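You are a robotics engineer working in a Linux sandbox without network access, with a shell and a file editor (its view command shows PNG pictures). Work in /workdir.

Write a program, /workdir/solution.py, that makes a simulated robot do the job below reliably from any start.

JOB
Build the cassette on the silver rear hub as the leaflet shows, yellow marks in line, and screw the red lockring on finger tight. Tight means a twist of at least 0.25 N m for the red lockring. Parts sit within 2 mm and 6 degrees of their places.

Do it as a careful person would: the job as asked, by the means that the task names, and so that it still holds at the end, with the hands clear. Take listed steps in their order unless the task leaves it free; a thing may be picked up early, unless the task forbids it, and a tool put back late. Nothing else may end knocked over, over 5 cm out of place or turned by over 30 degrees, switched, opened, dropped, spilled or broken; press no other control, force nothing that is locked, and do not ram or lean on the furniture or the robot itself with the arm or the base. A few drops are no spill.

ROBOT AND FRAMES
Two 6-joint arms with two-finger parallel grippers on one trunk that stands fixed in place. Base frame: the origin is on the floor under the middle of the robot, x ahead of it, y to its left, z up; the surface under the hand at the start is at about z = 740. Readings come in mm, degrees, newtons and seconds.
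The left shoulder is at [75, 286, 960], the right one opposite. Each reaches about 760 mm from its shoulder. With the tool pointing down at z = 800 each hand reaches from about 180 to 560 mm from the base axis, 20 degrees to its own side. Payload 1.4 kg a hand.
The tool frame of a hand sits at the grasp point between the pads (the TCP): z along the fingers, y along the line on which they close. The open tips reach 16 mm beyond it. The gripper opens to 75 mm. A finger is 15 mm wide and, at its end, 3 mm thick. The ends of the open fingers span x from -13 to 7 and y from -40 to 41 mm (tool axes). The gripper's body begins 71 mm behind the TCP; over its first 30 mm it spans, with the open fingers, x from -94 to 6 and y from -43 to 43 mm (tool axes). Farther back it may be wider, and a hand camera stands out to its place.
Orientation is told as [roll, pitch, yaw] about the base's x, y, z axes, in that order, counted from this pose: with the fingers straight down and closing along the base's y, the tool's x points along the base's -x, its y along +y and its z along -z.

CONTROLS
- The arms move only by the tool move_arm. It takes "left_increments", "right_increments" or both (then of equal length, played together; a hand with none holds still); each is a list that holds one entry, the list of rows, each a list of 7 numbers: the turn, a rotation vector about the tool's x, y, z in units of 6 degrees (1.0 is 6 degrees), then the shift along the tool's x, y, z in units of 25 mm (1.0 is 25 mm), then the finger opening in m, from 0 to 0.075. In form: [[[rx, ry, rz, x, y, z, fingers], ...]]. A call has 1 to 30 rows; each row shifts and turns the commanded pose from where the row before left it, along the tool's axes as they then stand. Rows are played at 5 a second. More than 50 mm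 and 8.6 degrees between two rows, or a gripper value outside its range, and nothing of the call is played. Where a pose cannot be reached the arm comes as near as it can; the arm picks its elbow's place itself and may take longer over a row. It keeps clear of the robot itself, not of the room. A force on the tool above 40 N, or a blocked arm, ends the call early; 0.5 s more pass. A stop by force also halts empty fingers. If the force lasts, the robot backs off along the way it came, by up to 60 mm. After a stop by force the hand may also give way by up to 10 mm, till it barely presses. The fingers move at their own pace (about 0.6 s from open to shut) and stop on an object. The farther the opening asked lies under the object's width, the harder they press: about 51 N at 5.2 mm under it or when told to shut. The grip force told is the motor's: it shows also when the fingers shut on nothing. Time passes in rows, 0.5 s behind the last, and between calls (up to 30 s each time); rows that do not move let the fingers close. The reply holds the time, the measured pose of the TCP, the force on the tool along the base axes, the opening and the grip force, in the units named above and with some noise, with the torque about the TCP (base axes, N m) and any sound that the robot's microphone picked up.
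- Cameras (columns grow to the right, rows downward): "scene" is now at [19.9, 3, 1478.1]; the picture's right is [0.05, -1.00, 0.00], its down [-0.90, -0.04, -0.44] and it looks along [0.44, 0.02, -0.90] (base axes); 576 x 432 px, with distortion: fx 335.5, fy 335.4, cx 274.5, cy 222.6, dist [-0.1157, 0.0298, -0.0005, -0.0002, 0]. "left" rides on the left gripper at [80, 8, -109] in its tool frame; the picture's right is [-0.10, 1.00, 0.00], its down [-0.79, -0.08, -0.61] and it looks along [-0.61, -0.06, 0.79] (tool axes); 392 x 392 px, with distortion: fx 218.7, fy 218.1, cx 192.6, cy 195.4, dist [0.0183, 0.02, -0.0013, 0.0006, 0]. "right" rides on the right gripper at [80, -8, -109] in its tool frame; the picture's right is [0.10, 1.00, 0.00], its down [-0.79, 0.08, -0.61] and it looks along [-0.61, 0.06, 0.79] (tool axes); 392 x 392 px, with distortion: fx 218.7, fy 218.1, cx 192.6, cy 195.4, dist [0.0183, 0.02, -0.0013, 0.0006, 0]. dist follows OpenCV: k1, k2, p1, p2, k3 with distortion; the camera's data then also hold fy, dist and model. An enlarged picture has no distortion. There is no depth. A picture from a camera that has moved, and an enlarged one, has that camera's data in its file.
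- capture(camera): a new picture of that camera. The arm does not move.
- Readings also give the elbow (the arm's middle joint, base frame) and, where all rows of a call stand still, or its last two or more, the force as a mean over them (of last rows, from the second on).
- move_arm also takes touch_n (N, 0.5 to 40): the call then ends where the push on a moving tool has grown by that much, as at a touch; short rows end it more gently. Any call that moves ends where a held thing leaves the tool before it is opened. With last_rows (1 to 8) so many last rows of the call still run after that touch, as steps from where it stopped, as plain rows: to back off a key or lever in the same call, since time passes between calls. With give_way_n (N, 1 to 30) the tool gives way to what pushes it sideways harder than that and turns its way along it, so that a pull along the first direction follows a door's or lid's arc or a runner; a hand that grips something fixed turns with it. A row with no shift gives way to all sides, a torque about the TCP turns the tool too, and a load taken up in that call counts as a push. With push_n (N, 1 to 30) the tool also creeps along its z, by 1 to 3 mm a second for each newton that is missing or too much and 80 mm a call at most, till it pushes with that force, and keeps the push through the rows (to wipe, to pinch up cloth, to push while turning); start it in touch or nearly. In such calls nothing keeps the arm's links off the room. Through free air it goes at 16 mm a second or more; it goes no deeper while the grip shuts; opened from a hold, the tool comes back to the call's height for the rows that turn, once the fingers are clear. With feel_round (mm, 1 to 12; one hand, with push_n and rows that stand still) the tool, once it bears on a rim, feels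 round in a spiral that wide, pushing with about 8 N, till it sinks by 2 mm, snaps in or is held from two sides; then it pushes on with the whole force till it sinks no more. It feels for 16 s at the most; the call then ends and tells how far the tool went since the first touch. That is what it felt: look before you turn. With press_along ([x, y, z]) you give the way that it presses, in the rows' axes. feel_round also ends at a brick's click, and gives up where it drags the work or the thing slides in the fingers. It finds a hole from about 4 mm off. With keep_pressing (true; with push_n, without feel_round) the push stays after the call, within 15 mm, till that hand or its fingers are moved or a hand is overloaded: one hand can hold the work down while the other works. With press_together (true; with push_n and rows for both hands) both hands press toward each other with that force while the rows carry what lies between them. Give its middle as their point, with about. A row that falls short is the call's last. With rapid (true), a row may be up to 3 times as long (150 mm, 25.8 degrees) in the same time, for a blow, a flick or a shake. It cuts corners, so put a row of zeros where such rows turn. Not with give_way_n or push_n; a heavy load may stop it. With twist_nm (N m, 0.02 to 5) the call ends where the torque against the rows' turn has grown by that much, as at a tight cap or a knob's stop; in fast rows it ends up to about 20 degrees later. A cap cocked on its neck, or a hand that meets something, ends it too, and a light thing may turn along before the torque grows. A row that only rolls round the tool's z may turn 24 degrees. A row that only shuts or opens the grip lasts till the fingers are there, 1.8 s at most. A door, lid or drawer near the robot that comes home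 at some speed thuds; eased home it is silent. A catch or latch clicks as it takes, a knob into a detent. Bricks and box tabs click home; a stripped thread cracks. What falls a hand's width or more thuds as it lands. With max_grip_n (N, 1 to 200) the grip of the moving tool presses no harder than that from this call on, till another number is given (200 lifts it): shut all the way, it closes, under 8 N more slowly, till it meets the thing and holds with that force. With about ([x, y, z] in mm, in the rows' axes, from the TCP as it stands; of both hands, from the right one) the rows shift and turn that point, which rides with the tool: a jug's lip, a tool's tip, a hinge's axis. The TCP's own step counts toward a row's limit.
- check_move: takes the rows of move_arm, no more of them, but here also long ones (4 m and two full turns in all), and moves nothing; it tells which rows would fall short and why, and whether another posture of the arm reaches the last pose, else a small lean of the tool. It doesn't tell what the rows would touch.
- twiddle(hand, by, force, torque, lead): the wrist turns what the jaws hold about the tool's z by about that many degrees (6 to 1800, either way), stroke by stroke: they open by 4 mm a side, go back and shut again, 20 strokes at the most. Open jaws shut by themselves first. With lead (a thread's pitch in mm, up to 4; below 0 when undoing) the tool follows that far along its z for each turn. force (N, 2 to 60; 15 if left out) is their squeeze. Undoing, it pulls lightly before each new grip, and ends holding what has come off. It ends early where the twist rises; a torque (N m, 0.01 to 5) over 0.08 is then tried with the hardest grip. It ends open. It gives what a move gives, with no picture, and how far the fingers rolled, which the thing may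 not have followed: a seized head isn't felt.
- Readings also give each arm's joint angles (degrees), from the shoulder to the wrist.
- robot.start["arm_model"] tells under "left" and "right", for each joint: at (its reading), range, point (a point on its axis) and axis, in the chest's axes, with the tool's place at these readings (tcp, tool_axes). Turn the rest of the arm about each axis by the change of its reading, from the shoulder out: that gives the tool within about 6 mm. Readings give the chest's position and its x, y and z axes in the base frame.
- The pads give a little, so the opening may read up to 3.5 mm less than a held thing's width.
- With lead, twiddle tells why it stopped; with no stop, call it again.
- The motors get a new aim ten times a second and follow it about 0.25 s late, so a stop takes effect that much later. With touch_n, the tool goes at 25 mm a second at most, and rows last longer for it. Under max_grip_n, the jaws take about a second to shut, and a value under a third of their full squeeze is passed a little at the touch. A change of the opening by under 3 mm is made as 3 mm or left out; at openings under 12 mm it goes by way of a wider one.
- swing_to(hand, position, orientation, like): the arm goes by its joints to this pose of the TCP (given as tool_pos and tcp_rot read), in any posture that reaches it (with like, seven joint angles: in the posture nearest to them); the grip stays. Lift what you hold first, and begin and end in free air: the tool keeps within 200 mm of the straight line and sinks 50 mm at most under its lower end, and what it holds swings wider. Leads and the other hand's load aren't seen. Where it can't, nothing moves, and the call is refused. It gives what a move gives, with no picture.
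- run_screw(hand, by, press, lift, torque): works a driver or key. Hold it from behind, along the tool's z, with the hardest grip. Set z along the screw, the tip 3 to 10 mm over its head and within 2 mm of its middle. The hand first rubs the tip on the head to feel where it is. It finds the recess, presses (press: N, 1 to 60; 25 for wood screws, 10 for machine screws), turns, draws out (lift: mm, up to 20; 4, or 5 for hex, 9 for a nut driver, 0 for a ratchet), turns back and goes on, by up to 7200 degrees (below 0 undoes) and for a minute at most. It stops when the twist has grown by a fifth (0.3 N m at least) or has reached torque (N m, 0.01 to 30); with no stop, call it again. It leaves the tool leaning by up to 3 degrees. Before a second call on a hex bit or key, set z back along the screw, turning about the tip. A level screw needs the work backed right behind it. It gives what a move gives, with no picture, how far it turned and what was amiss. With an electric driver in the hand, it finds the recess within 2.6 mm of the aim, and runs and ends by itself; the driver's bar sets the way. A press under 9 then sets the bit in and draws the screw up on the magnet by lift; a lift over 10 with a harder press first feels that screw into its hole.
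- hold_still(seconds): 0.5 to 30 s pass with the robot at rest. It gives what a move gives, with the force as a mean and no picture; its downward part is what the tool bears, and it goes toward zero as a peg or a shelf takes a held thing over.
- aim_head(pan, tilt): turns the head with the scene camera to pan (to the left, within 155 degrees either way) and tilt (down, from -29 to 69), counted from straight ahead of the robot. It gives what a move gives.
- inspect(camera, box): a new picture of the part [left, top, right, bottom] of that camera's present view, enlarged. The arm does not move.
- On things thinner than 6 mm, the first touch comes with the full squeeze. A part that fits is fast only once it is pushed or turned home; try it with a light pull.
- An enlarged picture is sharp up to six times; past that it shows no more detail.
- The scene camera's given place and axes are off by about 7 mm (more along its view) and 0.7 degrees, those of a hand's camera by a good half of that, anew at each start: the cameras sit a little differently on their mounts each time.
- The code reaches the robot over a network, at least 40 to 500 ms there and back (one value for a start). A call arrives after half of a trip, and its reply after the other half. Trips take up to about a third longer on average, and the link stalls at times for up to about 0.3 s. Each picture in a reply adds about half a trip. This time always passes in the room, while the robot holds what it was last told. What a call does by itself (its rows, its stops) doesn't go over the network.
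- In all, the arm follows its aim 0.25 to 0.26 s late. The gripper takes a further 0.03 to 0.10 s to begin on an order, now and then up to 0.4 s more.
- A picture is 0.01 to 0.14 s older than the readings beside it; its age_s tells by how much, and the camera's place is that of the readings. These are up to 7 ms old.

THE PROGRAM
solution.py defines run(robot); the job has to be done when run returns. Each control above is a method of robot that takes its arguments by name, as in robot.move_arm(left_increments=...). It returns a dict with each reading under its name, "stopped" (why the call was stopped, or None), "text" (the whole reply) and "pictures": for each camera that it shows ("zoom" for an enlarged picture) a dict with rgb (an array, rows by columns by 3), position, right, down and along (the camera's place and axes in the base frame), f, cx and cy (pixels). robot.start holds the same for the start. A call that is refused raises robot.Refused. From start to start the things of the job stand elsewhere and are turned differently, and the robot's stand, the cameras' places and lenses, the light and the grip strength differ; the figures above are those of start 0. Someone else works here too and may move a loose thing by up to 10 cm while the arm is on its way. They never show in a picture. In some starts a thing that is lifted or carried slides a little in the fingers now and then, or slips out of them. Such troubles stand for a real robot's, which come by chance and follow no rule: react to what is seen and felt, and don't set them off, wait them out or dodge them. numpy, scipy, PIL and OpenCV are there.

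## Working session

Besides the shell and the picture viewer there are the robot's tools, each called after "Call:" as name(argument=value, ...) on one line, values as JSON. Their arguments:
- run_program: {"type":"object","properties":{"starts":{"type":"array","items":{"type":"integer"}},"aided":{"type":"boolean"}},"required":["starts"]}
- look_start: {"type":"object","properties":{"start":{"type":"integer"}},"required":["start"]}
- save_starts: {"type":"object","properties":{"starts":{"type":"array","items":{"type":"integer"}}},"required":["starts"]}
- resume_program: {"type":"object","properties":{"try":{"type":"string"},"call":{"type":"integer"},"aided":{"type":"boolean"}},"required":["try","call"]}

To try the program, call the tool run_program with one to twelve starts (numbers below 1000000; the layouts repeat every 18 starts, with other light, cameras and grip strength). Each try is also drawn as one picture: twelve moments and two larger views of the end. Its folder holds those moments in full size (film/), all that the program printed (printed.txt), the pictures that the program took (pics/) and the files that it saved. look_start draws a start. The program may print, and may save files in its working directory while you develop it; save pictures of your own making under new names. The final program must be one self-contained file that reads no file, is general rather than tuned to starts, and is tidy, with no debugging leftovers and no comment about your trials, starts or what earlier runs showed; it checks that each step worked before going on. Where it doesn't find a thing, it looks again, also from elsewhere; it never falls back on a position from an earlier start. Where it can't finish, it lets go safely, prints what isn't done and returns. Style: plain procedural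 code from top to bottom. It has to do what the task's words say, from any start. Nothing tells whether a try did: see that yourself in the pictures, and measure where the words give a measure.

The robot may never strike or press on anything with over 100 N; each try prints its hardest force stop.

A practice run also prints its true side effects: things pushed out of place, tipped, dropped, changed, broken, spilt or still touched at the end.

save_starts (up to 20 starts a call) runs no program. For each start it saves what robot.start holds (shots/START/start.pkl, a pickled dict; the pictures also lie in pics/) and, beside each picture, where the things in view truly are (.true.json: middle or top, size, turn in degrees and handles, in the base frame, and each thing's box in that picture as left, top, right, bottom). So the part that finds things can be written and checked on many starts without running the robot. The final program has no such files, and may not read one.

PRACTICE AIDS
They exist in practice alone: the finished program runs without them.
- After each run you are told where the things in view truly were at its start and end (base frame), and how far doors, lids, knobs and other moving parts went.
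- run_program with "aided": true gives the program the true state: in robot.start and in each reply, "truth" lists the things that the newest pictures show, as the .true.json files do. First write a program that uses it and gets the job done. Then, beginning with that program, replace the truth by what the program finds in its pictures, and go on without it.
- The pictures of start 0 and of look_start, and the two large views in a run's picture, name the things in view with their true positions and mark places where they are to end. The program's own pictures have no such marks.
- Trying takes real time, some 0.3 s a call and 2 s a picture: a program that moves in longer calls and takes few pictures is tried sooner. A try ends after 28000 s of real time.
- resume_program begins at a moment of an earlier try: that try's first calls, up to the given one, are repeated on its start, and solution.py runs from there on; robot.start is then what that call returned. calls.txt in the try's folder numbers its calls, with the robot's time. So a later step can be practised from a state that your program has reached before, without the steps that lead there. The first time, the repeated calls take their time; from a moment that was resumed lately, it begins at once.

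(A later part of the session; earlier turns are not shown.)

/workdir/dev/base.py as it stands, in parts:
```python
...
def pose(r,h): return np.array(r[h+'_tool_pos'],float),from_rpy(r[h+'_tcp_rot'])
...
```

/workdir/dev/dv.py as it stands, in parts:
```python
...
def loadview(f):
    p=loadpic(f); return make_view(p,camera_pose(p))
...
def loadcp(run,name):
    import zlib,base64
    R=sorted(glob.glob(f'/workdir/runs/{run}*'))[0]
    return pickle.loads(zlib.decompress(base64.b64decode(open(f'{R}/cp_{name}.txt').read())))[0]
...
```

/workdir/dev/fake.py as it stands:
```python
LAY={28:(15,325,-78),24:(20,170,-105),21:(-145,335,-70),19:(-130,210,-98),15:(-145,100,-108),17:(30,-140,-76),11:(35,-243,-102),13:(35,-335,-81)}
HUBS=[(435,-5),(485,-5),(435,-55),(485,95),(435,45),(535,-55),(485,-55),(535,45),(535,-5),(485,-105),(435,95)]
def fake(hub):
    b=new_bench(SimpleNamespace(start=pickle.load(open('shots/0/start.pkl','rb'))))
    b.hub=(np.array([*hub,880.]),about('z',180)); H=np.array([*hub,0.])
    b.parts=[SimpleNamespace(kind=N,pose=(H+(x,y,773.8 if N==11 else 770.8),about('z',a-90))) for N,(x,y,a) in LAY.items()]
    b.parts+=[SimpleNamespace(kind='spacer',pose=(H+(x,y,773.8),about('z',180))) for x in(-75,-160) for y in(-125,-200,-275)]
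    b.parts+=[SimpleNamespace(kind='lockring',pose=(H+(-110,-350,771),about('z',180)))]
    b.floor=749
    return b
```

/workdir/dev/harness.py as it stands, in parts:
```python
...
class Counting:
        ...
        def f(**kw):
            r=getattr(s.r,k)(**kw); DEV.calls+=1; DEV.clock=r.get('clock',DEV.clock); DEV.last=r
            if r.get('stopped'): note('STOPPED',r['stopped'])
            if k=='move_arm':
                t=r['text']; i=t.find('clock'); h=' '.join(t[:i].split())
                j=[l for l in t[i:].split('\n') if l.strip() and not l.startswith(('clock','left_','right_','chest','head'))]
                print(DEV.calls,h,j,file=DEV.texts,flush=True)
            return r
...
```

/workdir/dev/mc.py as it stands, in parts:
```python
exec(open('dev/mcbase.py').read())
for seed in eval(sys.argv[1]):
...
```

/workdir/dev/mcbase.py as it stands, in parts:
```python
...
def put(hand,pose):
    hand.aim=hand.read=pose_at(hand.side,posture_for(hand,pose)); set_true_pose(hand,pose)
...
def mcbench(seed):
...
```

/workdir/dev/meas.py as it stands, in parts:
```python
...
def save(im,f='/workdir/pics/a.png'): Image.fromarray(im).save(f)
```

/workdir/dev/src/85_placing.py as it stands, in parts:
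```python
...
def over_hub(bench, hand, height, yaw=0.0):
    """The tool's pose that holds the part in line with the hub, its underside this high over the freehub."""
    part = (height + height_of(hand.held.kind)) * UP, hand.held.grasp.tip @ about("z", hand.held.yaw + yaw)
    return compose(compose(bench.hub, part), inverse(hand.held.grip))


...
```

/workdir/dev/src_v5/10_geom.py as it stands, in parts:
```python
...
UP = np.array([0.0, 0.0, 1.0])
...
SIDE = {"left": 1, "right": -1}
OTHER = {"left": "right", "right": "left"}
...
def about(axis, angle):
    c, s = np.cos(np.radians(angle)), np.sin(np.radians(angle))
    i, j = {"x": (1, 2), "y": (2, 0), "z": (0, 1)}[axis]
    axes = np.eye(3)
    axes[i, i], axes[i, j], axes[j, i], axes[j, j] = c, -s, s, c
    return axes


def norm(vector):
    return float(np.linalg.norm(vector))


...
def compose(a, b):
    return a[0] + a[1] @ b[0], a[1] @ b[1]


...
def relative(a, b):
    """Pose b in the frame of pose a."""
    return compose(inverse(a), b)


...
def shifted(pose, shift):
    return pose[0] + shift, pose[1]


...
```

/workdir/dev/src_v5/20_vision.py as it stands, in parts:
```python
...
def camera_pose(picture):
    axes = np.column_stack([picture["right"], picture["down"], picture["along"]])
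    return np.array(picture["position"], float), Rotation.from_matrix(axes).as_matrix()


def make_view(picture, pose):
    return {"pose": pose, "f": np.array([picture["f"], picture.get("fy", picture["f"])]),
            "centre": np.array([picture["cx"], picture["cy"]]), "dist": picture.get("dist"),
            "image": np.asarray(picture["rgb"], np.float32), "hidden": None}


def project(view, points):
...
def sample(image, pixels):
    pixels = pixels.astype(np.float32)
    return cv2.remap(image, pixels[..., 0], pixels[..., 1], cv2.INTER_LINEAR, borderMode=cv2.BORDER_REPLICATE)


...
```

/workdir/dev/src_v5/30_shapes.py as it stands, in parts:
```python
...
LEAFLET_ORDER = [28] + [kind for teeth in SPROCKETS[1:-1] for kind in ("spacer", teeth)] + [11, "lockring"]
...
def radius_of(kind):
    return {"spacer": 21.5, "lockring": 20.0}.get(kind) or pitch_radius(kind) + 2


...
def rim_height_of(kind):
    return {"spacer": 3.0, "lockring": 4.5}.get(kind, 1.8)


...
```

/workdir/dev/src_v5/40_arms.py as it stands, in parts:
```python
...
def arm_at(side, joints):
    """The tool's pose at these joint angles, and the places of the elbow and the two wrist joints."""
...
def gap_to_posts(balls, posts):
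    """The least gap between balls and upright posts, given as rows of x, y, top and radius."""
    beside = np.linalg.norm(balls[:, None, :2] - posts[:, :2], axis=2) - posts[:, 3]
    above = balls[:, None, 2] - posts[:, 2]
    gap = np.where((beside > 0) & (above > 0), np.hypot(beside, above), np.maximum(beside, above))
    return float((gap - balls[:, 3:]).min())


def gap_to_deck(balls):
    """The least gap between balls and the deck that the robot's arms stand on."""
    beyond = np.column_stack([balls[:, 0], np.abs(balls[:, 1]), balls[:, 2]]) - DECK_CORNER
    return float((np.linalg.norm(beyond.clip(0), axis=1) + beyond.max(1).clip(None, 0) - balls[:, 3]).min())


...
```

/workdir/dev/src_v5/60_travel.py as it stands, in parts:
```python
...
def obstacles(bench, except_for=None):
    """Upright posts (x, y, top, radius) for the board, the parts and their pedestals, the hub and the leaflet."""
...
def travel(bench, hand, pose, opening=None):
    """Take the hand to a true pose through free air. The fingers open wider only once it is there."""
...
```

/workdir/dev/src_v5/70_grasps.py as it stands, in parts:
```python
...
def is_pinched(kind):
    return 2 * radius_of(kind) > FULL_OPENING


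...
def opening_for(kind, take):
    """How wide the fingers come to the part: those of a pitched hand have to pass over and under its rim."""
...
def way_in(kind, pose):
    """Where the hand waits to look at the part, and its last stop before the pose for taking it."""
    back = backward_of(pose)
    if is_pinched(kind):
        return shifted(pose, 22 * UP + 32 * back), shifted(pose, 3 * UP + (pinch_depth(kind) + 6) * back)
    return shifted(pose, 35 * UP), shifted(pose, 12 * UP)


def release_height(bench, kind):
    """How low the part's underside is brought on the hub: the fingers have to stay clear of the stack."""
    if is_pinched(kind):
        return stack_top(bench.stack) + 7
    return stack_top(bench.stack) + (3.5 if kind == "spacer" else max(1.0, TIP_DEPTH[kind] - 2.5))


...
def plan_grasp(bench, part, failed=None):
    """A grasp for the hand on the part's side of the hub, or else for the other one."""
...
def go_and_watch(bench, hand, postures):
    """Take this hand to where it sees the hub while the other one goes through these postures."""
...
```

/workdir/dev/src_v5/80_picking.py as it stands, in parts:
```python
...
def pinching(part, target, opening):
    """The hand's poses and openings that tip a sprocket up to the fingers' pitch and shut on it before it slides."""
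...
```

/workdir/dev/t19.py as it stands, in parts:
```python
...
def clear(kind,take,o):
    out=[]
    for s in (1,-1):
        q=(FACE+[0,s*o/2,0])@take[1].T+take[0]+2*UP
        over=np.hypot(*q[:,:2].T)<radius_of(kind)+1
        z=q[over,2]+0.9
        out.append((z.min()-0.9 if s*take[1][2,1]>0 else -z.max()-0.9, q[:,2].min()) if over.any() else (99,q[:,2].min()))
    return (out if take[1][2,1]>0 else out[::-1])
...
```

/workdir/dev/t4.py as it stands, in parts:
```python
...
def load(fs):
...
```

```bash
cd /workdir && sed -n '582,709p' runs/049_start73/log.txt | grep -v "mark\|tier" | sed 's/  */ /g' | cut -c1-150
```

```text
[566 850s] RETRIEVE spacer right True [28. 26.9 8.8] 0.00
[568 866s] fallen #98 0.86 [ 2.7 -1.4 -9.5 -0.5 0.7 0. ]
[568 866s] RETRIEVE spacer right False [18. 19.6 -1.1] 0.00
[570 870s] fallen #99 0.85 [ 0.4 0.5 -0.3 -0.1 -0.2 0. ]
[571 876s] settled [-2. 0.7 17.5 0.7 -0.2 0.4]
[572 876s] sight #100 0.84 [-0.3 0.4 -1.2 -0.1 -0. 0. ]
[572 876s] close_in [ 1.8 -0.3 -18.9 -0.8 0.2 -0.3]
[573 880s] settled [-1.2 0. 17.9 0.6 0.4 0.2]
[574 880s] sight #101 0.85 [ 0.3 0. -0.2 0. -0. 0. ]
[574 880s] close_in [ 1.6 -0.3 -18.6 -0.6 -0.4 -0.1]
[575 884s] settled [-1.4 -0.1 17.7 0.9 0.8 0.1]
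[576 884s] sight #102 0.85 [ 0. -0. -0.7 -0.1 0. 0. ]
[576 884s] close_in [ 1.5 -0.2 -18.5 -1. -0.8 -0.1]
[577 888s] settled [-1.3 -0. 17.9 0.6 1. 0.1]
[578 888s] sight #103 0.85 [ 0.1 0.2 -0.4 -0.1 0. 0. ]
[578 888s] close_in [ 1.4 -0.2 -18.3 -0.8 -0.9 -0. ]
[579 893s] settled [-1.4 -0.1 17.9 0.8 1.1 0.3]
[580 893s] sight #104 0.83 [-0.2 0.1 -0.4 -0.1 -0. 0. ]
[580 893s] close_in [ 1.4 -0.3 -18.3 -0.9 -1.1 -0.3]
[581 897s] settled [-1.2 0. 17.8 0.6 1. 0.5]
[582 897s] sight #105 0.84 [ 0.1 -0.2 -0.6 -0. -0. 0. ]
[582 897s] close_in [ 1.4 -0.5 -18.3 -0.7 -1.1 -0.4]
[583 901s] settled [-3. -0.2 14. 0.5 1.6 0.4]
[584 901s] sight #106 0.84 [-2. -0.4 -4. -0.1 0.4 -0. ]
[584 901s] close_in [ 1.3 -0.5 -18.3 -0.7 -1. -0.4]
[585 902s] STOPPED stopped in row 3 (right hand): the force on the tool passed its limit at 40 N (the readings are from after the stop); the commanded
[587 905s] TROUBLE the right arm was stopped in row 3 (right hand): the force on the tool passed its limit at 40 N (the readings are from after the st
[588 905s] TRUTH trouble nineteen-tooth sprocket [353.0, 205.0, 771.0] -97.00 4
[588 905s] TRUTH trouble black spacer ring [441.0, -102.0, 750.0] 62.00 180
[588 905s] TRUTH trouble cassette job board [425.0, -5.0, 756.0] -90.00 0
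[590 915s] settled [ -2.2 5.6 -13.7 -0.2 -2.7 -0.2]
[602 916s] found 28 [505.9 307.1 773.1] -168.74 0.86
[603 916s] found 24 [510. 151.7 773.5] 164.81 0.85
[604 916s] found 21 [344.6 317. 771.9] -156.95 0.88
[605 916s] found 19 [357.4 191.2 776.1] 172.50 0.82
[606 916s] found 17 [ 519.4 -158.6 775.2] -166.11 0.84
[607 916s] found 15 [346. 82. 773.3] 161.86 0.86
[608 916s] found 13 [ 524.3 -354.2 775.9] -171.17 0.85
[609 916s] found 11 [ 526.4 -263.2 775.5] 167.92 0.86
[610 916s] found lockring [ 379.3 -369.3 774.9] 179.80 0.94
[618 916s] found spacer [ 413.8 -218.2 778.3] 179.49 0.82
[618 916s] found spacer [ 437.5 -114.4 768.9] -179.66 0.80
[618 916s] found spacer [ 330.5 -294.7 774.7] -178.77 0.69
[618 916s] found spacer [ 333. -144.6 770.4] -179.89 0.69
[618 916s] found spacer [ 332.6 -220.3 771.1] 179.59 0.68
[618 916s] found spacer [ 417.3 -295.7 773.2] -178.21 0.64
[618 916s] survey 15 [486.6 -17.4 887.4] 179.94 751.51
[618 916s] RETRIEVE spacer right True [29.2 18.3 8.8] 0.00
[620 932s] fallen #107 0.86 [ 3.1 -1.6 -7.9 -0.4 0.6 0. ]
[620 932s] RETRIEVE spacer right True [23.1 8. 0.9] 0.00
[622 938s] fallen #108 0.65 [ 0.6 -1.1 1. 0.4 0. -0. ]
[623 944s] settled [-0.1 -2.3 -2. -0.1 0.1 -0.2]
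[624 944s] sight #109 0.49 [ 1. -1.6 0.5 -0.3 -0. 0. ]
[624 944s] close_in [ 0.7 0.7 2.1 -0.1 -0.1 0.2]
[625 948s] settled [ 0.9 -0.9 -0.2 -0.3 -0.2 0. ]
[626 948s] sight #110 0.51 [-0.2 0.9 -0.1 0. 0. -0. ]
[626 948s] close_in [-1.5 2.2 -0.1 0.3 0.2 0.1]
[627 952s] settled [ 0.8 -0.4 -0.2 0. -0. -0.2]
[628 952s] sight #111 0.52 [-0.5 0.6 -0. 0. 0. -0. ]
[628 952s] close_in [-1.8 0.6 -0.2 0. 0.2 0.2]
[629 956s] settled [ 2.5 0.8 3.2 0.1 -0.6 0.1]
[630 956s] sight #112 0.49 [ 0.3 -0. -0.3 -0. 0. 0. ]
[630 956s] sunk [-2.6 -0.9 -3.6 -0.2 0.6 -0.1]
[631 960s] settled [ 0.8 -0.1 5.3 0. -0.2 0. ]
[632 960s] sight #113 0.50 [ 0.4 -0.3 -0.2 0. -0.1 -0. ]
[632 960s] sunk [-1.1 -0.2 -3.6 0. 0.2 0.1]
[633 964s] settled [ 0.5 -0.1 7. 0. 0.1 -0.1]
[634 964s] sight #114 0.48 [-0.1 -0.1 -0. 0. 0.1 -0. ]
[634 964s] sunk [-1. -0.1 -3.6 0.1 0.1 0.1]
[635 966s] fallen grip 3.30 5.00
[638 976s] settled [ 1.5 0.1 -1.6 0.2 -0.2 0.2]
[639 976s] over home #115 0.82 [ 2.1 2.9 -0.1 0.5 2.6 0. ] [ 3.5 3.1 14.3 0.8 2.4 0.2]
[640 980s] settled [ 3.7 2. 3.4 0.6 -0.8 -0.2]
[641 980s] over home #116 0.77 [-0.2 0.6 -0.1 0.8 1.8 0. ] [ 3.7 2.8 14. 1.3 1. -0.2]
[642 983s] settled [ 3.4 3.1 3.8 0.5 -0.6 -0.2]
[643 983s] over home #117 0.81 [-0.3 -0.5 -0.1 0.4 0.7 0. ] [ 3.4 2.7 14.1 0.9 0.1 -0.2]
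[644 987s] settled [ 3.2 2. 3.9 0.5 -0.4 -0. ]
[645 987s] over home #118 0.81 [-0. 0.4 -0. 0.3 0.3 0. ] [ 3.3 2.6 13.9 0.7 -0.2 -0.1]
[646 991s] settled [ 2.8 2.5 10.3 0.4 -0.9 0.2]
[647 991s] over home #119 0.79 [ 1.1 -0.6 -0.1 0.4 1.9 0. ] [ 4.1 1.9 12.1 0.7 1. 0.2]
[648 995s] settled [ 3.8 1.3 8.5 0.4 -0.9 -0. ]
[649 995s] over home #120 0.77 [ 1.9 -0.8 0. 0.4 1.3 0. ] [ 6.1 0.6 10.2 0.8 0.4 -0.1]
[650 999s] settled [ 4.1 -1.6 0.2 -0.6 -1.2 -0. ]
[651 999s] over home #121 0.52 [ 8.4 -3.6 0.3 -0.1 0.2 -0. ] [12.8 -5.4 1.7 -0.7 -0.9 -0. ]
[655 1012s] settled [-2.7 -1.4 -8.6 -1. 2.6 -0.2]
[667 1013s] found 28 [506. 307.2 773.1] -168.74 0.85
[668 1013s] found 24 [510. 151.7 773.5] 164.81 0.85
[669 1013s] found 21 [344.7 317.1 771.8] -156.95 0.88
[670 1013s] found 19 [358.5 191.6 773.2] 172.36 0.88
[671 1013s] found 17 [ 519.3 -158.6 775.2] -166.10 0.84
[672 1013s] found 15 [346. 82. 773.1] 161.87 0.87
[673 1013s] found 13 [ 524.3 -354.3 775.8] -171.13 0.85
[674 1013s] found 11 [ 526.7 -263.3 775.1] 167.93 0.86
[675 1013s] found lockring [ 379.6 -369.6 774.4] 179.91 0.97
[683 1013s] found spacer [ 419.1 -221.1 770.3] 179.75 0.71
[683 1013s] found spacer [ 332.9 -220.7 770.2] 179.76 0.68
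[683 1013s] found spacer [ 330.6 -294.7 774.5] -179.12 0.68
[683 1013s] found spacer [ 418.6 -296.6 771.2] -179.15 0.68
[683 1013s] found spacer [ 333.2 -144.7 770. ] 179.79 0.68
[683 1013s] found spacer [ 416.9 -145.9 773.4] 179.89 0.46
[685 1013s] tipped #122 0.62 [ 421.7 -147.9 762.7] 7.80
[687 1013s] tipped #123 0.37 [434.4 -58.5 762.2] 43.16
[687 1013s] survey 15 [486.6 -17.4 887.4] 179.96 751.51
[687 1013s] RESULT ok spacer 1
[688 1013s] TRUTH after black spacer ring [415.0, -148.0, 765.0] 42.00 137
```

```bash
cd /workdir && cat > dev/mc2.py <<'E'
exec(open('dev/mcbase.py').read())
# how near does a ball for the wrist motor come to things in the present plans?
def motor(hand,joints):
    j=joints+hand.offsets; _,(e,p,w)=arm_at(hand.side,j)
    ax=about('z',-hand.side*j[0])@about('y',j[1]+j[2]-90+j[3])
    return np.r_[w+55*ax[:,2]+hand.base,36][None]
_fw=free_way
LOW=[]
def free_way(bench,hand,a,b):
    way=_fw(bench,hand,a,b); P=obstacles(bench)
    LOW.append(min(gap_to_posts(motor(hand,j),P) for j in way)); return way
for seed in eval(sys.argv[1]):
    b,hub,run=mcbench(seed); out=[]
    for kind in LEAFLET_ORDER:
        part=min((p for p in b.parts if p.kind==kind),key=lambda p:norm(p.pose[0]-b.hub[0])); LOW.clear()
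        g=plan_grasp(b,part); h=g.hand; o=b.hands[OTHER[h.name]]; T=compose(part.pose,g.take)
        m=min(gap_to_posts(motor(h,j),obstacles(b)) for j in g.postures)
        go_and_watch(b,o,g.postures); travel(b,h,shifted(way_in(kind,T)[0],15*UP),opening_for(kind,g.take))
        b.parts=[p for p in b.parts if p is not part]; x,y,l=part.pose[0]; b.posts+=[(x,y,l+2,14.5),(x,y,l-rim_height_of(kind),20)]
        up=pinching(part,T,0)[0][-1] if is_pinched(kind) else T
        put(h,shifted(up,40*UP)); h.opening=0.
        h.held=SimpleNamespace(kind=kind,grip=relative(g.hold,(np.zeros(3),about('z',g.askew))),grasp=g,yaw=g.askew,home=part.pose)
        travel(b,h,over_hub(b,h,36))
        put(h,shifted(over_hub(b,h,release_height(b,kind)),b.hub[1]@g.way_out)); h.held=None
        h.opening=8. if is_pinched(kind) else min(75,2*radius_of(kind)+12)
        b.stack.append(kind); out.append(f'{m:.0f}/{min(LOW):.0f}')
    print(seed,hub,*out,flush=True)
E
(python3 dev/mc2.py "range(0,6)" > /tmp/a.txt 2>&1 &  python3 dev/mc2.py "range(6,11)" > /tmp/b.txt 2>&1; wait); cat /tmp/a.txt /tmp/b.txt
```

```text
0 (435, -5) 25/22 84/23 -5/9 103/24 -22/19 106/-18 15/48 106/74 57/54 110/114 98/126 110/67 59/38 54/54 115/94
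1 (485, -5) 40/72 111/88 10/31 130/89 18/51 131/63 24/56 133/70 82/83 135/139 137/161 136/158 87/80 104/104 153/133
2 (435, -55) 34/66 78/73 -5/15 73/75 29/53 85/58 24/43 75/44 41/37 88/100 121/93 96/119 45/36 37/36 94/75
3 (485, 95) 38/70 131/126 83/124 136/125 41/73 140/133 79/112 145/140 113/114 149/186 114/143 127/75 117/97 140/139 160/164
4 (435, 45) 21/21 96/22 -1/10 114/24 7/17 121/23 12/45 118/60 85/83 125/133 81/113 130/93 86/63 88/88 145/124
5 (535, -55) 46/76 123/81 112/123 138/131 36/67 142/72 28/60 147/63 99/99 151/161 150/178 153/172 106/101 106/105 155/142
6 (485, -55) 41/73 101/71 12/35 113/83 27/59 116/66 27/58 115/77 70/68 120/129 149/149 119/140 76/70 71/70 124/109
7 (535, 45) 54/86 130/121 93/119 137/123 29/61 141/117 88/120 146/119 123/123 151/167 137/85 153/101 135/130 142/141 160/166
8 (535, -5) 57/82 129/82 91/129 136/121 35/67 141/83 97/75 146/84 115/116 150/174 148/180 155/187 121/104 123/124 162/154
9 (485, -105) 44/76 93/82 16/40 95/92 25/43 96/48 32/44 98/65 54/51 100/115 150/134 102/125 62/55 55/54 106/94
10 (435, 95) 31/20 118/23 13/20 127/23 34/19 141/22 73/17 130/20 101/101 151/168 82/114 134/122 101/73 103/96 158/139
```

```bash
cd /workdir && ls runs/049_start63/ | grep -v "^fit" | head -20; ls runs/049_start63/pics | head -8; ls runs/049_start63/pics | grep -c . ; ls runs/049_start63/pics | grep scene | head -20; ls runs/*.png | tail -3; ls runs/045_start77 | grep -v "^fit\|^cp"
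```

```text
calls.txt
cp_drop15_1.txt
cp_drop19_1.txt
cp_drop21_1.txt
cp_dropspacer_1.txt
film
film.png
log.txt
pairs.txt
pics
printed.txt
solution.py
texts.txt
000_left.json
000_left.png
000_right.json
000_right.png
000_scene.json
000_scene.png
007_zoom.json
007_zoom.png
1138
000_scene.json
000_scene.png
013_scene.json
013_scene.png
078_scene.json
078_scene.png
086_scene.json
086_scene.png
159_scene.json
159_scene.png
192_scene.json
192_scene.png
213_scene.json
213_scene.png
220_scene.json
220_scene.png
291_scene.json
291_scene.png
296_scene.json
296_scene.png
calls.txt
film
film.png
log.txt
pairs.txt
pics
printed.txt
solution.py
texts.txtls: cannot access 'runs/*.png': No such file or directory
```

View /workdir/start0/pics/000_scene.png

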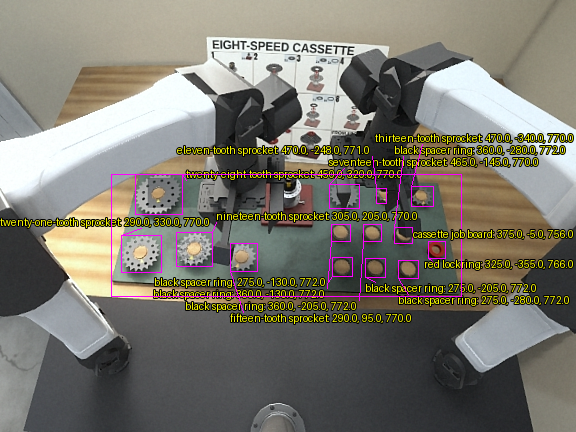

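```bash
cd /workdir && python3 - <<'E'
import sys; sys.path.insert(0,'/workdir/dev')
from dv import *
S=pickle.load(open(sorted(glob.glob('/workdir/shots/*/start.pkl'))[0],'rb'))
v=make_view(S['pictures']['scene'],camera_pose(S['pictures']['scene']))
sc=4; im=cv2.resize(((v['image']/255)**.55*255).astype(np.uint8),None,fx=sc,fy=sc,interpolation=cv2.INTER_CUBIC)
for n,s in SIDE.items():
    j=np.array(S[n+'_joint angles']); _,(e,p,w)=arm_at(s,j)
    ax=about('z',-s*j[0])@about('y',j[1]+j[2]-90+j[3])
    def circ(c,r,col):
        u=project(v,c); d=(c-v['pose'][0])@v['pose'][1][:,2]
        cv2.circle(im,tuple(((u+.5)*sc).astype(int)),int(r*v['f'][0]/d*sc),col,1)
    circ(p,50,(0,255,0)); circ(w,42,(255,255,0)); circ(w+55*ax[:,2],36,(255,0,0))
    for d in range(0,101,20): circ(w+d*ax[:,2],1.5,(0,255,255))
Image.fromarray(im[100:700,600:1900]).save('/workdir/pics/a.png')
E
```

```text
(no output)
```

View /workdir/pics/a.png

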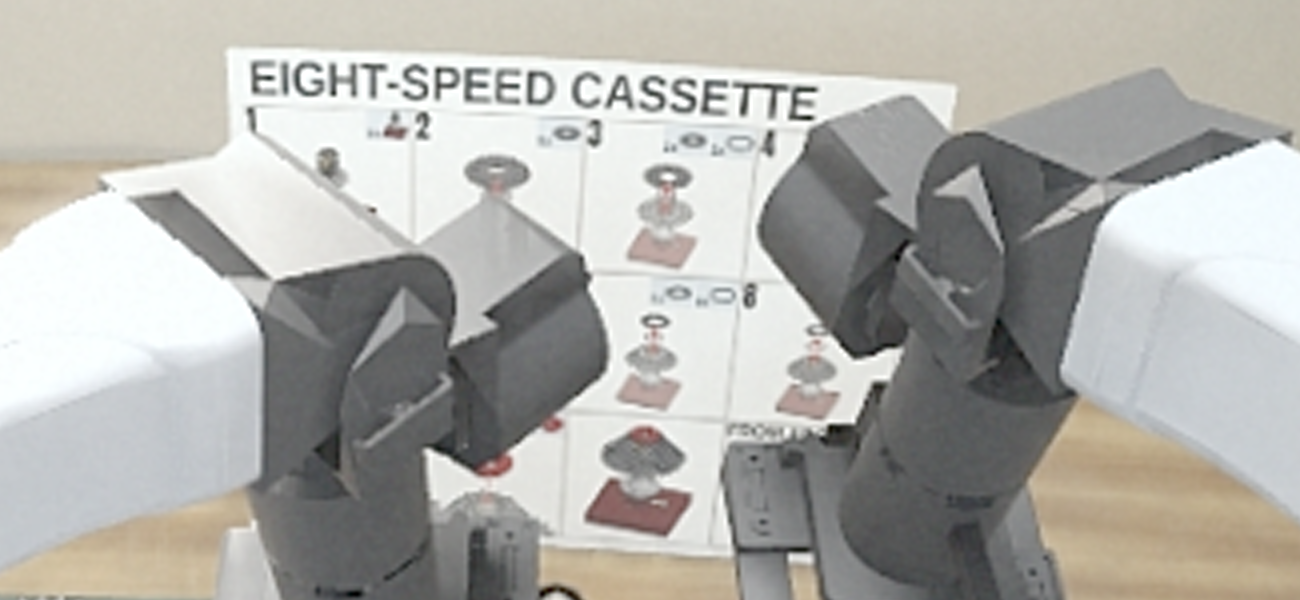

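```bash
cd /workdir && python3 - <<'E'
import sys; sys.path.insert(0,'/workdir/dev')
from dv import *
S=pickle.load(open(sorted(glob.glob('/workdir/shots/*/start.pkl'))[0],'rb'))
v=make_view(S['pictures']['scene'],camera_pose(S['pictures']['scene']))
sc=4; im=cv2.resize(((v['image']/255)**.55*255).astype(np.uint8),None,fx=sc,fy=sc,interpolation=cv2.INTER_CUBIC)
for n,s in SIDE.items():
    j=np.delete(np.array(S[n+'_joint angles']),2); _,(e,p,w)=arm_at(s,j)
    ax=about('z',-s*j[0])@about('y',j[1]+j[2]-90+j[3])
    def circ(c,r,col):
        u=project(v,c); d=(c-v['pose'][0])@v['pose'][1][:,2]
        cv2.circle(im,tuple(int(a) for a in (u+.5)*sc),int(r*v['f'][0]/d*sc),col,1)
    circ(p,50,(0,255,0)); circ(w,42,(255,255,0)); circ(w+55*ax[:,2],36,(255,0,0))
    for d in range(0,101,20): circ(w+d*ax[:,2],1.5,(0,255,255))
Image.fromarray(im[100:700,600:1900]).save('/workdir/pics/a.png')
E
```

```text
(no output)
```

View /workdir/pics/a.png

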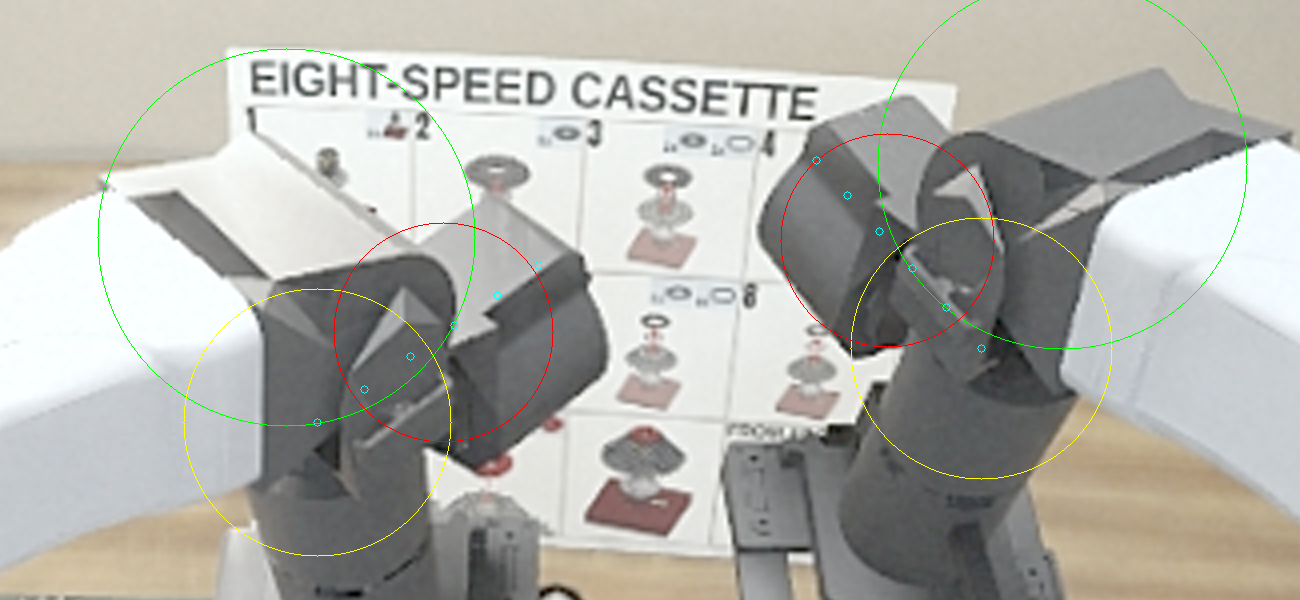

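```bash
cd /workdir && cat > dev/t30.py <<'E'
exec(open('dev/mcbase.py').read())
def motor(hand,joints):
    j=joints+hand.offsets; _,(e,p,w)=arm_at(hand.side,j)
    ax=about('z',-hand.side*j[0])@about('y',j[1]+j[2]-90+j[3])
    return np.r_[w+64*ax[:,2]+hand.base,36][None],ax[:,2]
for seed in (0,2,4,10,11,13,15):
    b,hub,run=mcbench(seed)
    for kind in LEAFLET_ORDER[:7]:
        part=min((p for p in b.parts if p.kind==kind),key=lambda p:norm(p.pose[0]-b.hub[0]))
        if kind!='spacer':
            g=plan_grasp(b,part); h=g.hand; P=obstacles(b)
            G=np.array([[gap_to_posts(motor(h,j)[0],p[None]) for p in P] for j in g.postures]); i,k=np.unravel_index(G.argmin(),G.shape)
            if G.min()<12: print(seed,hub,kind,round(G.min()),'posture',i,g.postures[i],'ball',*motor(h,g.postures[i]),'post',P[k], 'deck',min(gap_to_deck(motor(h,j)[0]) for j in g.postures))
        b.parts=[p for p in b.parts if p is not part]; x,y,l=part.pose[0]; b.posts+=[(x,y,l+2,14.5),(x,y,l-rim_height_of(kind),20)]; b.stack.append(kind)
E
python3 dev/t30.py
```

```text
0 (435, -5) 24 -13 posture 4 [ -2.81  54.73  87.08  44.79  43.48 -16.01] ball [[565.66 345.87 866.15  36.  ]] [ 0.98  0.06 -0.18] post [5576.62    4.33  865.12 5000.  ] deck 242.75417095665472
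0 (435, -5) 21 -22 posture 3 [10.96 57.44 81.34 35.7   7.62 -1.09] ball [[589.85 224.   879.03  36.  ]] [ 0.98 -0.18  0.03] post [5576.62    4.33  865.12 5000.  ] deck 179.56354962671048
0 (435, -5) 19 9 posture 6 [-19.11  55.13 107.27  58.02  34.07 -51.19] ball [[424.07 439.72 790.16  36.  ]] [ 0.68  0.25 -0.69] post [   0.      0.    745.12 5000.  ] deck 222.52636132538782
2 (435, -55) 24 -13 posture 6 [-1.35 60.39 76.   55.27 39.07 -8.07] ball [[555.98 312.26 884.97  36.  ]] [ 0.99  0.03 -0.13] post [5564.32  -50.83  878.2  5000.  ] deck 227.85981179804622
4 (435, 45) 24 -10 posture 4 [-11.51  60.    76.9   59.26  41.15 -23.54] ball [[563.22 391.91 854.53  36.  ]] [ 0.93  0.18 -0.31] post [5577.35   42.79  862.17 5000.  ] deck 251.97456004660324
4 (435, 45) 21 1 posture 4 [-59.71  57.69 104.9   65.75  34.51 -55.67] ball [[258.26 604.86 778.73  36.  ]] [ 0.33  0.55 -0.77] post [   0.      0.    742.17 5000.  ] deck 162.17574390814713
4 (435, 45) 19 5 posture 4 [-26.22  57.71 102.38  62.74  30.46 -49.03] ball [[414.29 460.51 783.52  36.  ]] [ 0.64  0.31 -0.7 ] post [   0.      0.    742.17 5000.  ] deck 214.48945154673083
10 (435, 95) 24 5 posture 4 [-17.17  65.23  68.41  64.99  42.09 -22.62] ball [[541.88 462.54 873.52  36.  ]] [ 0.92  0.3  -0.26] post [5569.36   96.    877.63 5000.  ] deck 225.61202035592402
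11 (435, -5) 24 -13 posture 4 [ -4.9   56.99  82.03  50.44  39.78 -15.13] ball [[554.81 344.57 879.46  36.  ]] [ 0.97  0.09 -0.21] post [5566.31    1.29  880.44 5000.  ] deck 233.8101121601324
13 (435, -55) 24 -13 posture 6 [-0.51 59.72 78.13 52.91 42.32 -6.55] ball [[556.16 302.59 887.24  36.  ]] [ 0.99  0.01 -0.11] post [5564.3   -59.24  878.99 5000.  ] deck 230.38128698747744
15 (435, 45) 24 -10 posture 4 [-10.16  62.95  71.86  64.48  42.19 -23.04] ball [[560.19 380.59 866.6   36.  ]] [ 0.94  0.17 -0.3 ] post [5573.96   32.14  873.49 5000.  ] deck 245.94185594840155
15 (435, 45) 21 3 posture 4 [-55.15  59.27 100.83  68.33  32.85 -51.59] ball [[273.68 599.92 792.82  36.  ]] [ 0.39  0.56 -0.73] post [   0.      0.    753.49 5000.  ] deck 165.70437268675653
15 (435, 45) 19 7 posture 4 [-24.17  59.23  99.45  66.36  30.75 -47.61] ball [[412.49 449.39 796.14  36.  ]] [ 0.66  0.3  -0.68] post [   0.      0.    753.49 5000.  ] deck 210.61878957033787
```

```bash
cd /workdir && f=$(ls shots/0/pics/*scene*.true.json shots/0/*scene*.true.json 2>/dev/null | head -1); python3 -c "
import json,sys
d=json.load(open('$f'))
for t in (d if isinstance(d,list) else d.get('things',d)): print({k:v for k,v in t.items() if k!='box'})" | cut -c1-200 | grep -v "sprocket\|spacer"; python3 - <<'E'
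import sys; sys.path.insert(0,'/workdir/dev')
from dv import *
v=loadview('/workdir/runs/049_start73/pics/013_scene.png'); print(v['pose'])
im=cv2.resize(((v['image']/255)**.7*255).astype(np.uint8),None,fx=4,fy=4,interpolation=cv2.INTER_CUBIC)
Image.fromarray(im[0:900,600:1800]).save('/workdir/pics/a.png')
E
```

```text
{'name': 'red lockring', 'centre': [325.0, -355.0, 766.0], 'size': [40.0, 40.0, 10.0], 'yaw': -90.0, 'tilt': 0, 'foot_top_z': [761.0, 771.0]}
{'name': 'cassette job board', 'centre': [375.0, -5.0, 756.0], 'size': [800.0, 300.0, 33.0], 'yaw': -90.0, 'tilt': 0, 'foot_top_z': [740.0, 773.0]}
(array([  22.2,    0.1, 1480.1]), array([[ 0.  , -0.88,  0.47],
       [-1.  , -0.  ,  0.  ],
       [ 0.  , -0.47, -0.88]]))
```

View /workdir/pics/a.png

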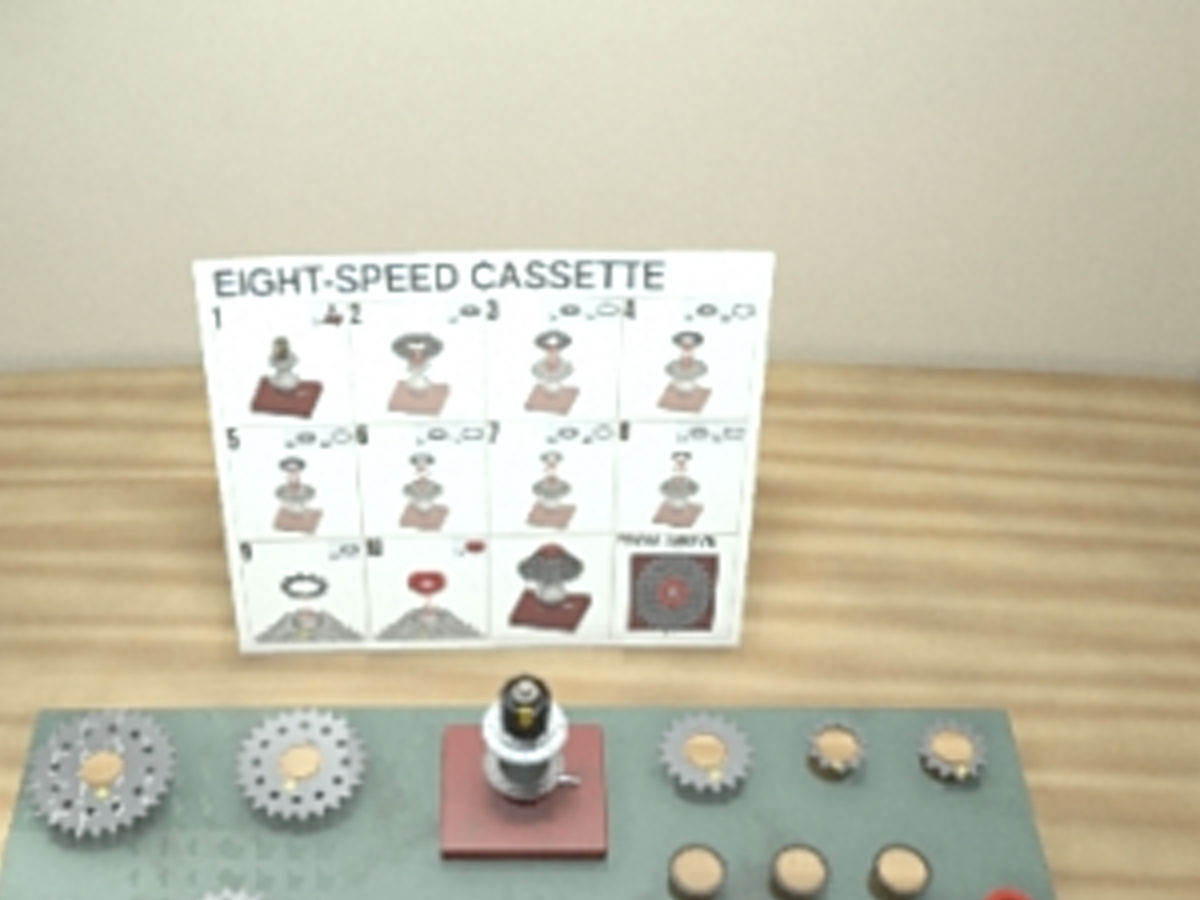

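```bash
cd /workdir && python3 - <<'E'
import sys; sys.path.insert(0,'/workdir/dev')
from dv import *
v=loadview('/workdir/runs/049_start73/pics/013_scene.png')
def ray(u):
    u=(np.array(u,float)+[600,0])/4-.5; f=(u-v['centre'])/v['f']; g=f.copy()
    for _ in range(20): r2=g@g; g=f/(1+v['dist'][0]*r2+v['dist'][1]*r2*r2)
    return v['pose'][1]@np.r_[g,1]
e=v['pose'][0]
def at(u,z): r=ray(u); return e+r*(z-e[2])/r[2]
a,b=at((240,653),745),at((741,645),745); print(a,b,norm(a-b))
for z in range(800,1000,20): c,d=at((194,260),z),at((774,253),z); print(z,c,d,norm(c-d))
E
```

```text
[643.96 221.05 745.  ] [ 652.74 -204.98  745.  ] 426.1222314042286
800 [1135.69  321.35  800.  ] [1147.18 -287.76  800.  ] 609.2195443643287
820 [1102.95  311.9   820.  ] [1114.1 -279.3  820. ] 591.3039571164437
840 [1070.2   302.45  840.  ] [1081.02 -270.83  840.  ] 573.3883698685587
860 [1037.46  293.01  860.  ] [1047.93 -262.37  860.  ] 555.4727826206737
880 [1004.71  283.56  880.  ] [1014.85 -253.9   880.  ] 537.5571953727888
900 [971.97 274.11 900.  ] [ 981.77 -245.44  900.  ] 519.6416081249038
920 [939.22 264.67 920.  ] [ 948.69 -236.97  920.  ] 501.7260208770188
940 [906.48 255.22 940.  ] [ 915.6  -228.51  940.  ] 483.81043362913374
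960 [873.73 245.77 960.  ] [ 882.52 -220.04  960.  ] 465.89484638124884
980 [840.99 236.32 980.  ] [ 849.44 -211.58  980.  ] 447.9792591333639
```

```bash
cd /workdir && python3 - <<'E'
import sys; sys.path.insert(0,'/workdir/dev')
from dv import *
seen=set()
for R in sorted(glob.glob('/workdir/runs/045_*')+glob.glob('/workdir/runs/042_*')+glob.glob('/workdir/runs/034_*')):
    s=int(R.split('start')[1])
    if s%18 in seen: continue
    seen.add(s%18)
    v=loadview(sorted(glob.glob(R+'/pics/*_scene.png'))[1]); hub=loadcp(R[14:],'1_0').hub[0]
    # rectify onto the plane of the leaflet as measured on start 73
    u,w=np.mgrid[-40:350:2.,-270:270:2.]
    P=np.stack([hub[0]+163+u*.53,hub[1]-w,745+u*.848],-1)[::-1]
    im=sample(v['image'],project(v,P)).astype(np.uint8).copy(); cv2.putText(im,str(s),(3,15),0,.5,(255,0,0),1)
    cv2.rectangle(im,(28,25),(242,175),(255,0,0),1)
    globals().setdefault('L',[]).append(im)
while len(L)%6: L.append(L[0]*0)
Image.fromarray(np.vstack([np.hstack(L[i:i+6]) for i in range(0,len(L),6)])).save('/workdir/pics/a.png')
E
```

```text
Traceback (most recent call last):
  File "<stdin>", line 8, in <module>
  File "/workdir/dev/dv.py", line 52, in loadcp
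    return pickle.loads(zlib.decompress(base64.b64decode(open(f'{R}/cp_{name}.txt').read())))[0]
                                                         ~~~~^^^^^^^^^^^^^^^^^^^^^^
FileNotFoundError: [Errno 2] No such file or directory: '/workdir/runs/042_start66/cp_1_0.txt'
```

View /workdir/pics/a.png

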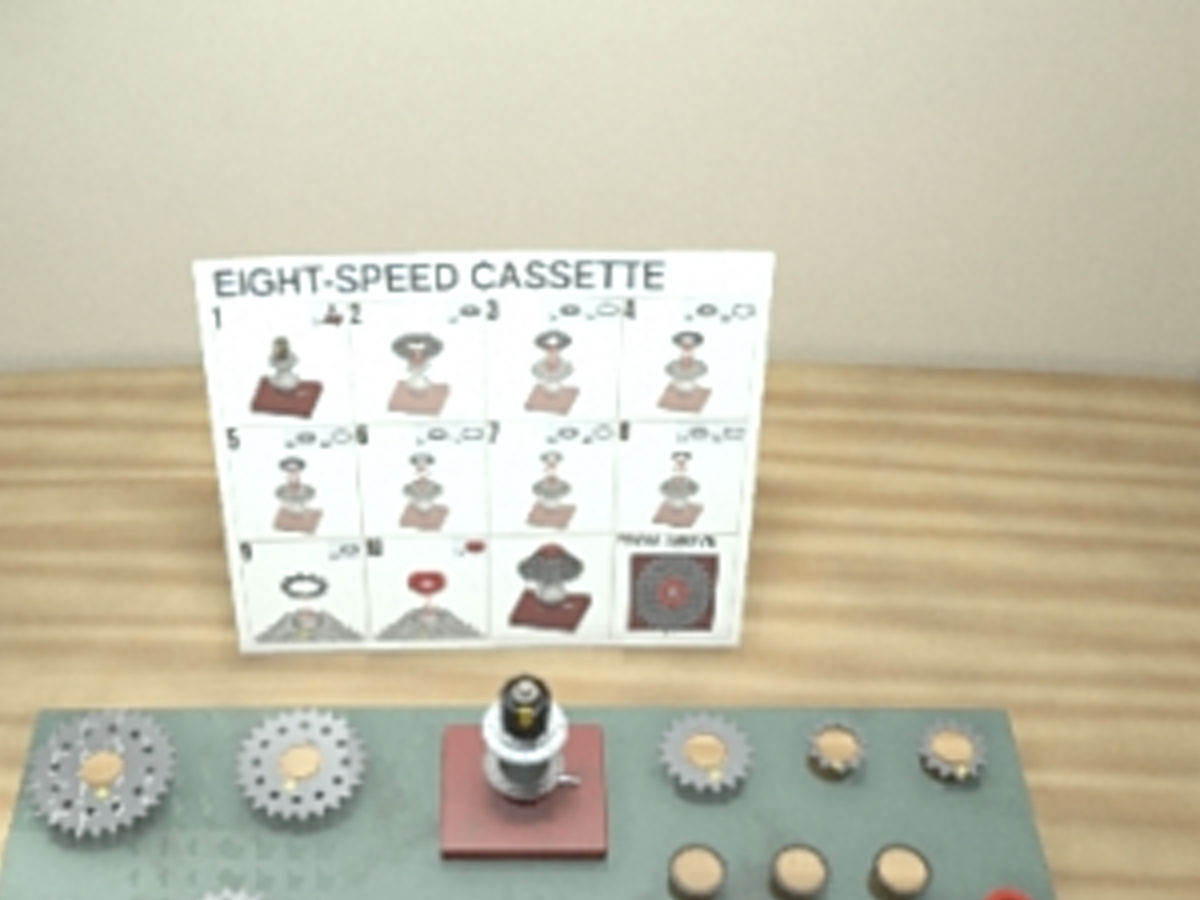

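```bash
cd /workdir && python3 - <<'E'
import sys,os; sys.path.insert(0,'/workdir/dev')
from dv import *
seen=set(); L=[]
for R in sorted(glob.glob('/workdir/runs/045_*')+glob.glob('/workdir/runs/042_*')+glob.glob('/workdir/runs/034_*'))[::-1]:
    s=int(R.split('start')[1])
    if s%18 in seen or not os.path.exists(R+'/cp_1_0.txt'): continue
    seen.add(s%18)
    v=loadview(sorted(glob.glob(R+'/pics/*_scene.png'))[1]); hub=loadcp(R[14:],'1_0').hub[0]
    u,w=np.mgrid[-40:350:2.5,-290:290:2.5]
    P=np.stack([hub[0]+163+u*.53,hub[1]-w,745+u*.848],-1)[::-1]
    im=sample(v['image'],project(v,P)).astype(np.uint8).copy(); cv2.putText(im,str(s),(3,15),0,.5,(255,0,0),1)
    cv2.rectangle(im,(31,20),(201,140),(255,0,0),1); L.append(im)
while len(L)%6: L.append(L[0]*0)
Image.fromarray(np.vstack([np.hstack(L[i:i+6]) for i in range(0,len(L),6)])).save('/workdir/pics/a.png')
E
```

```text
(no output)
```

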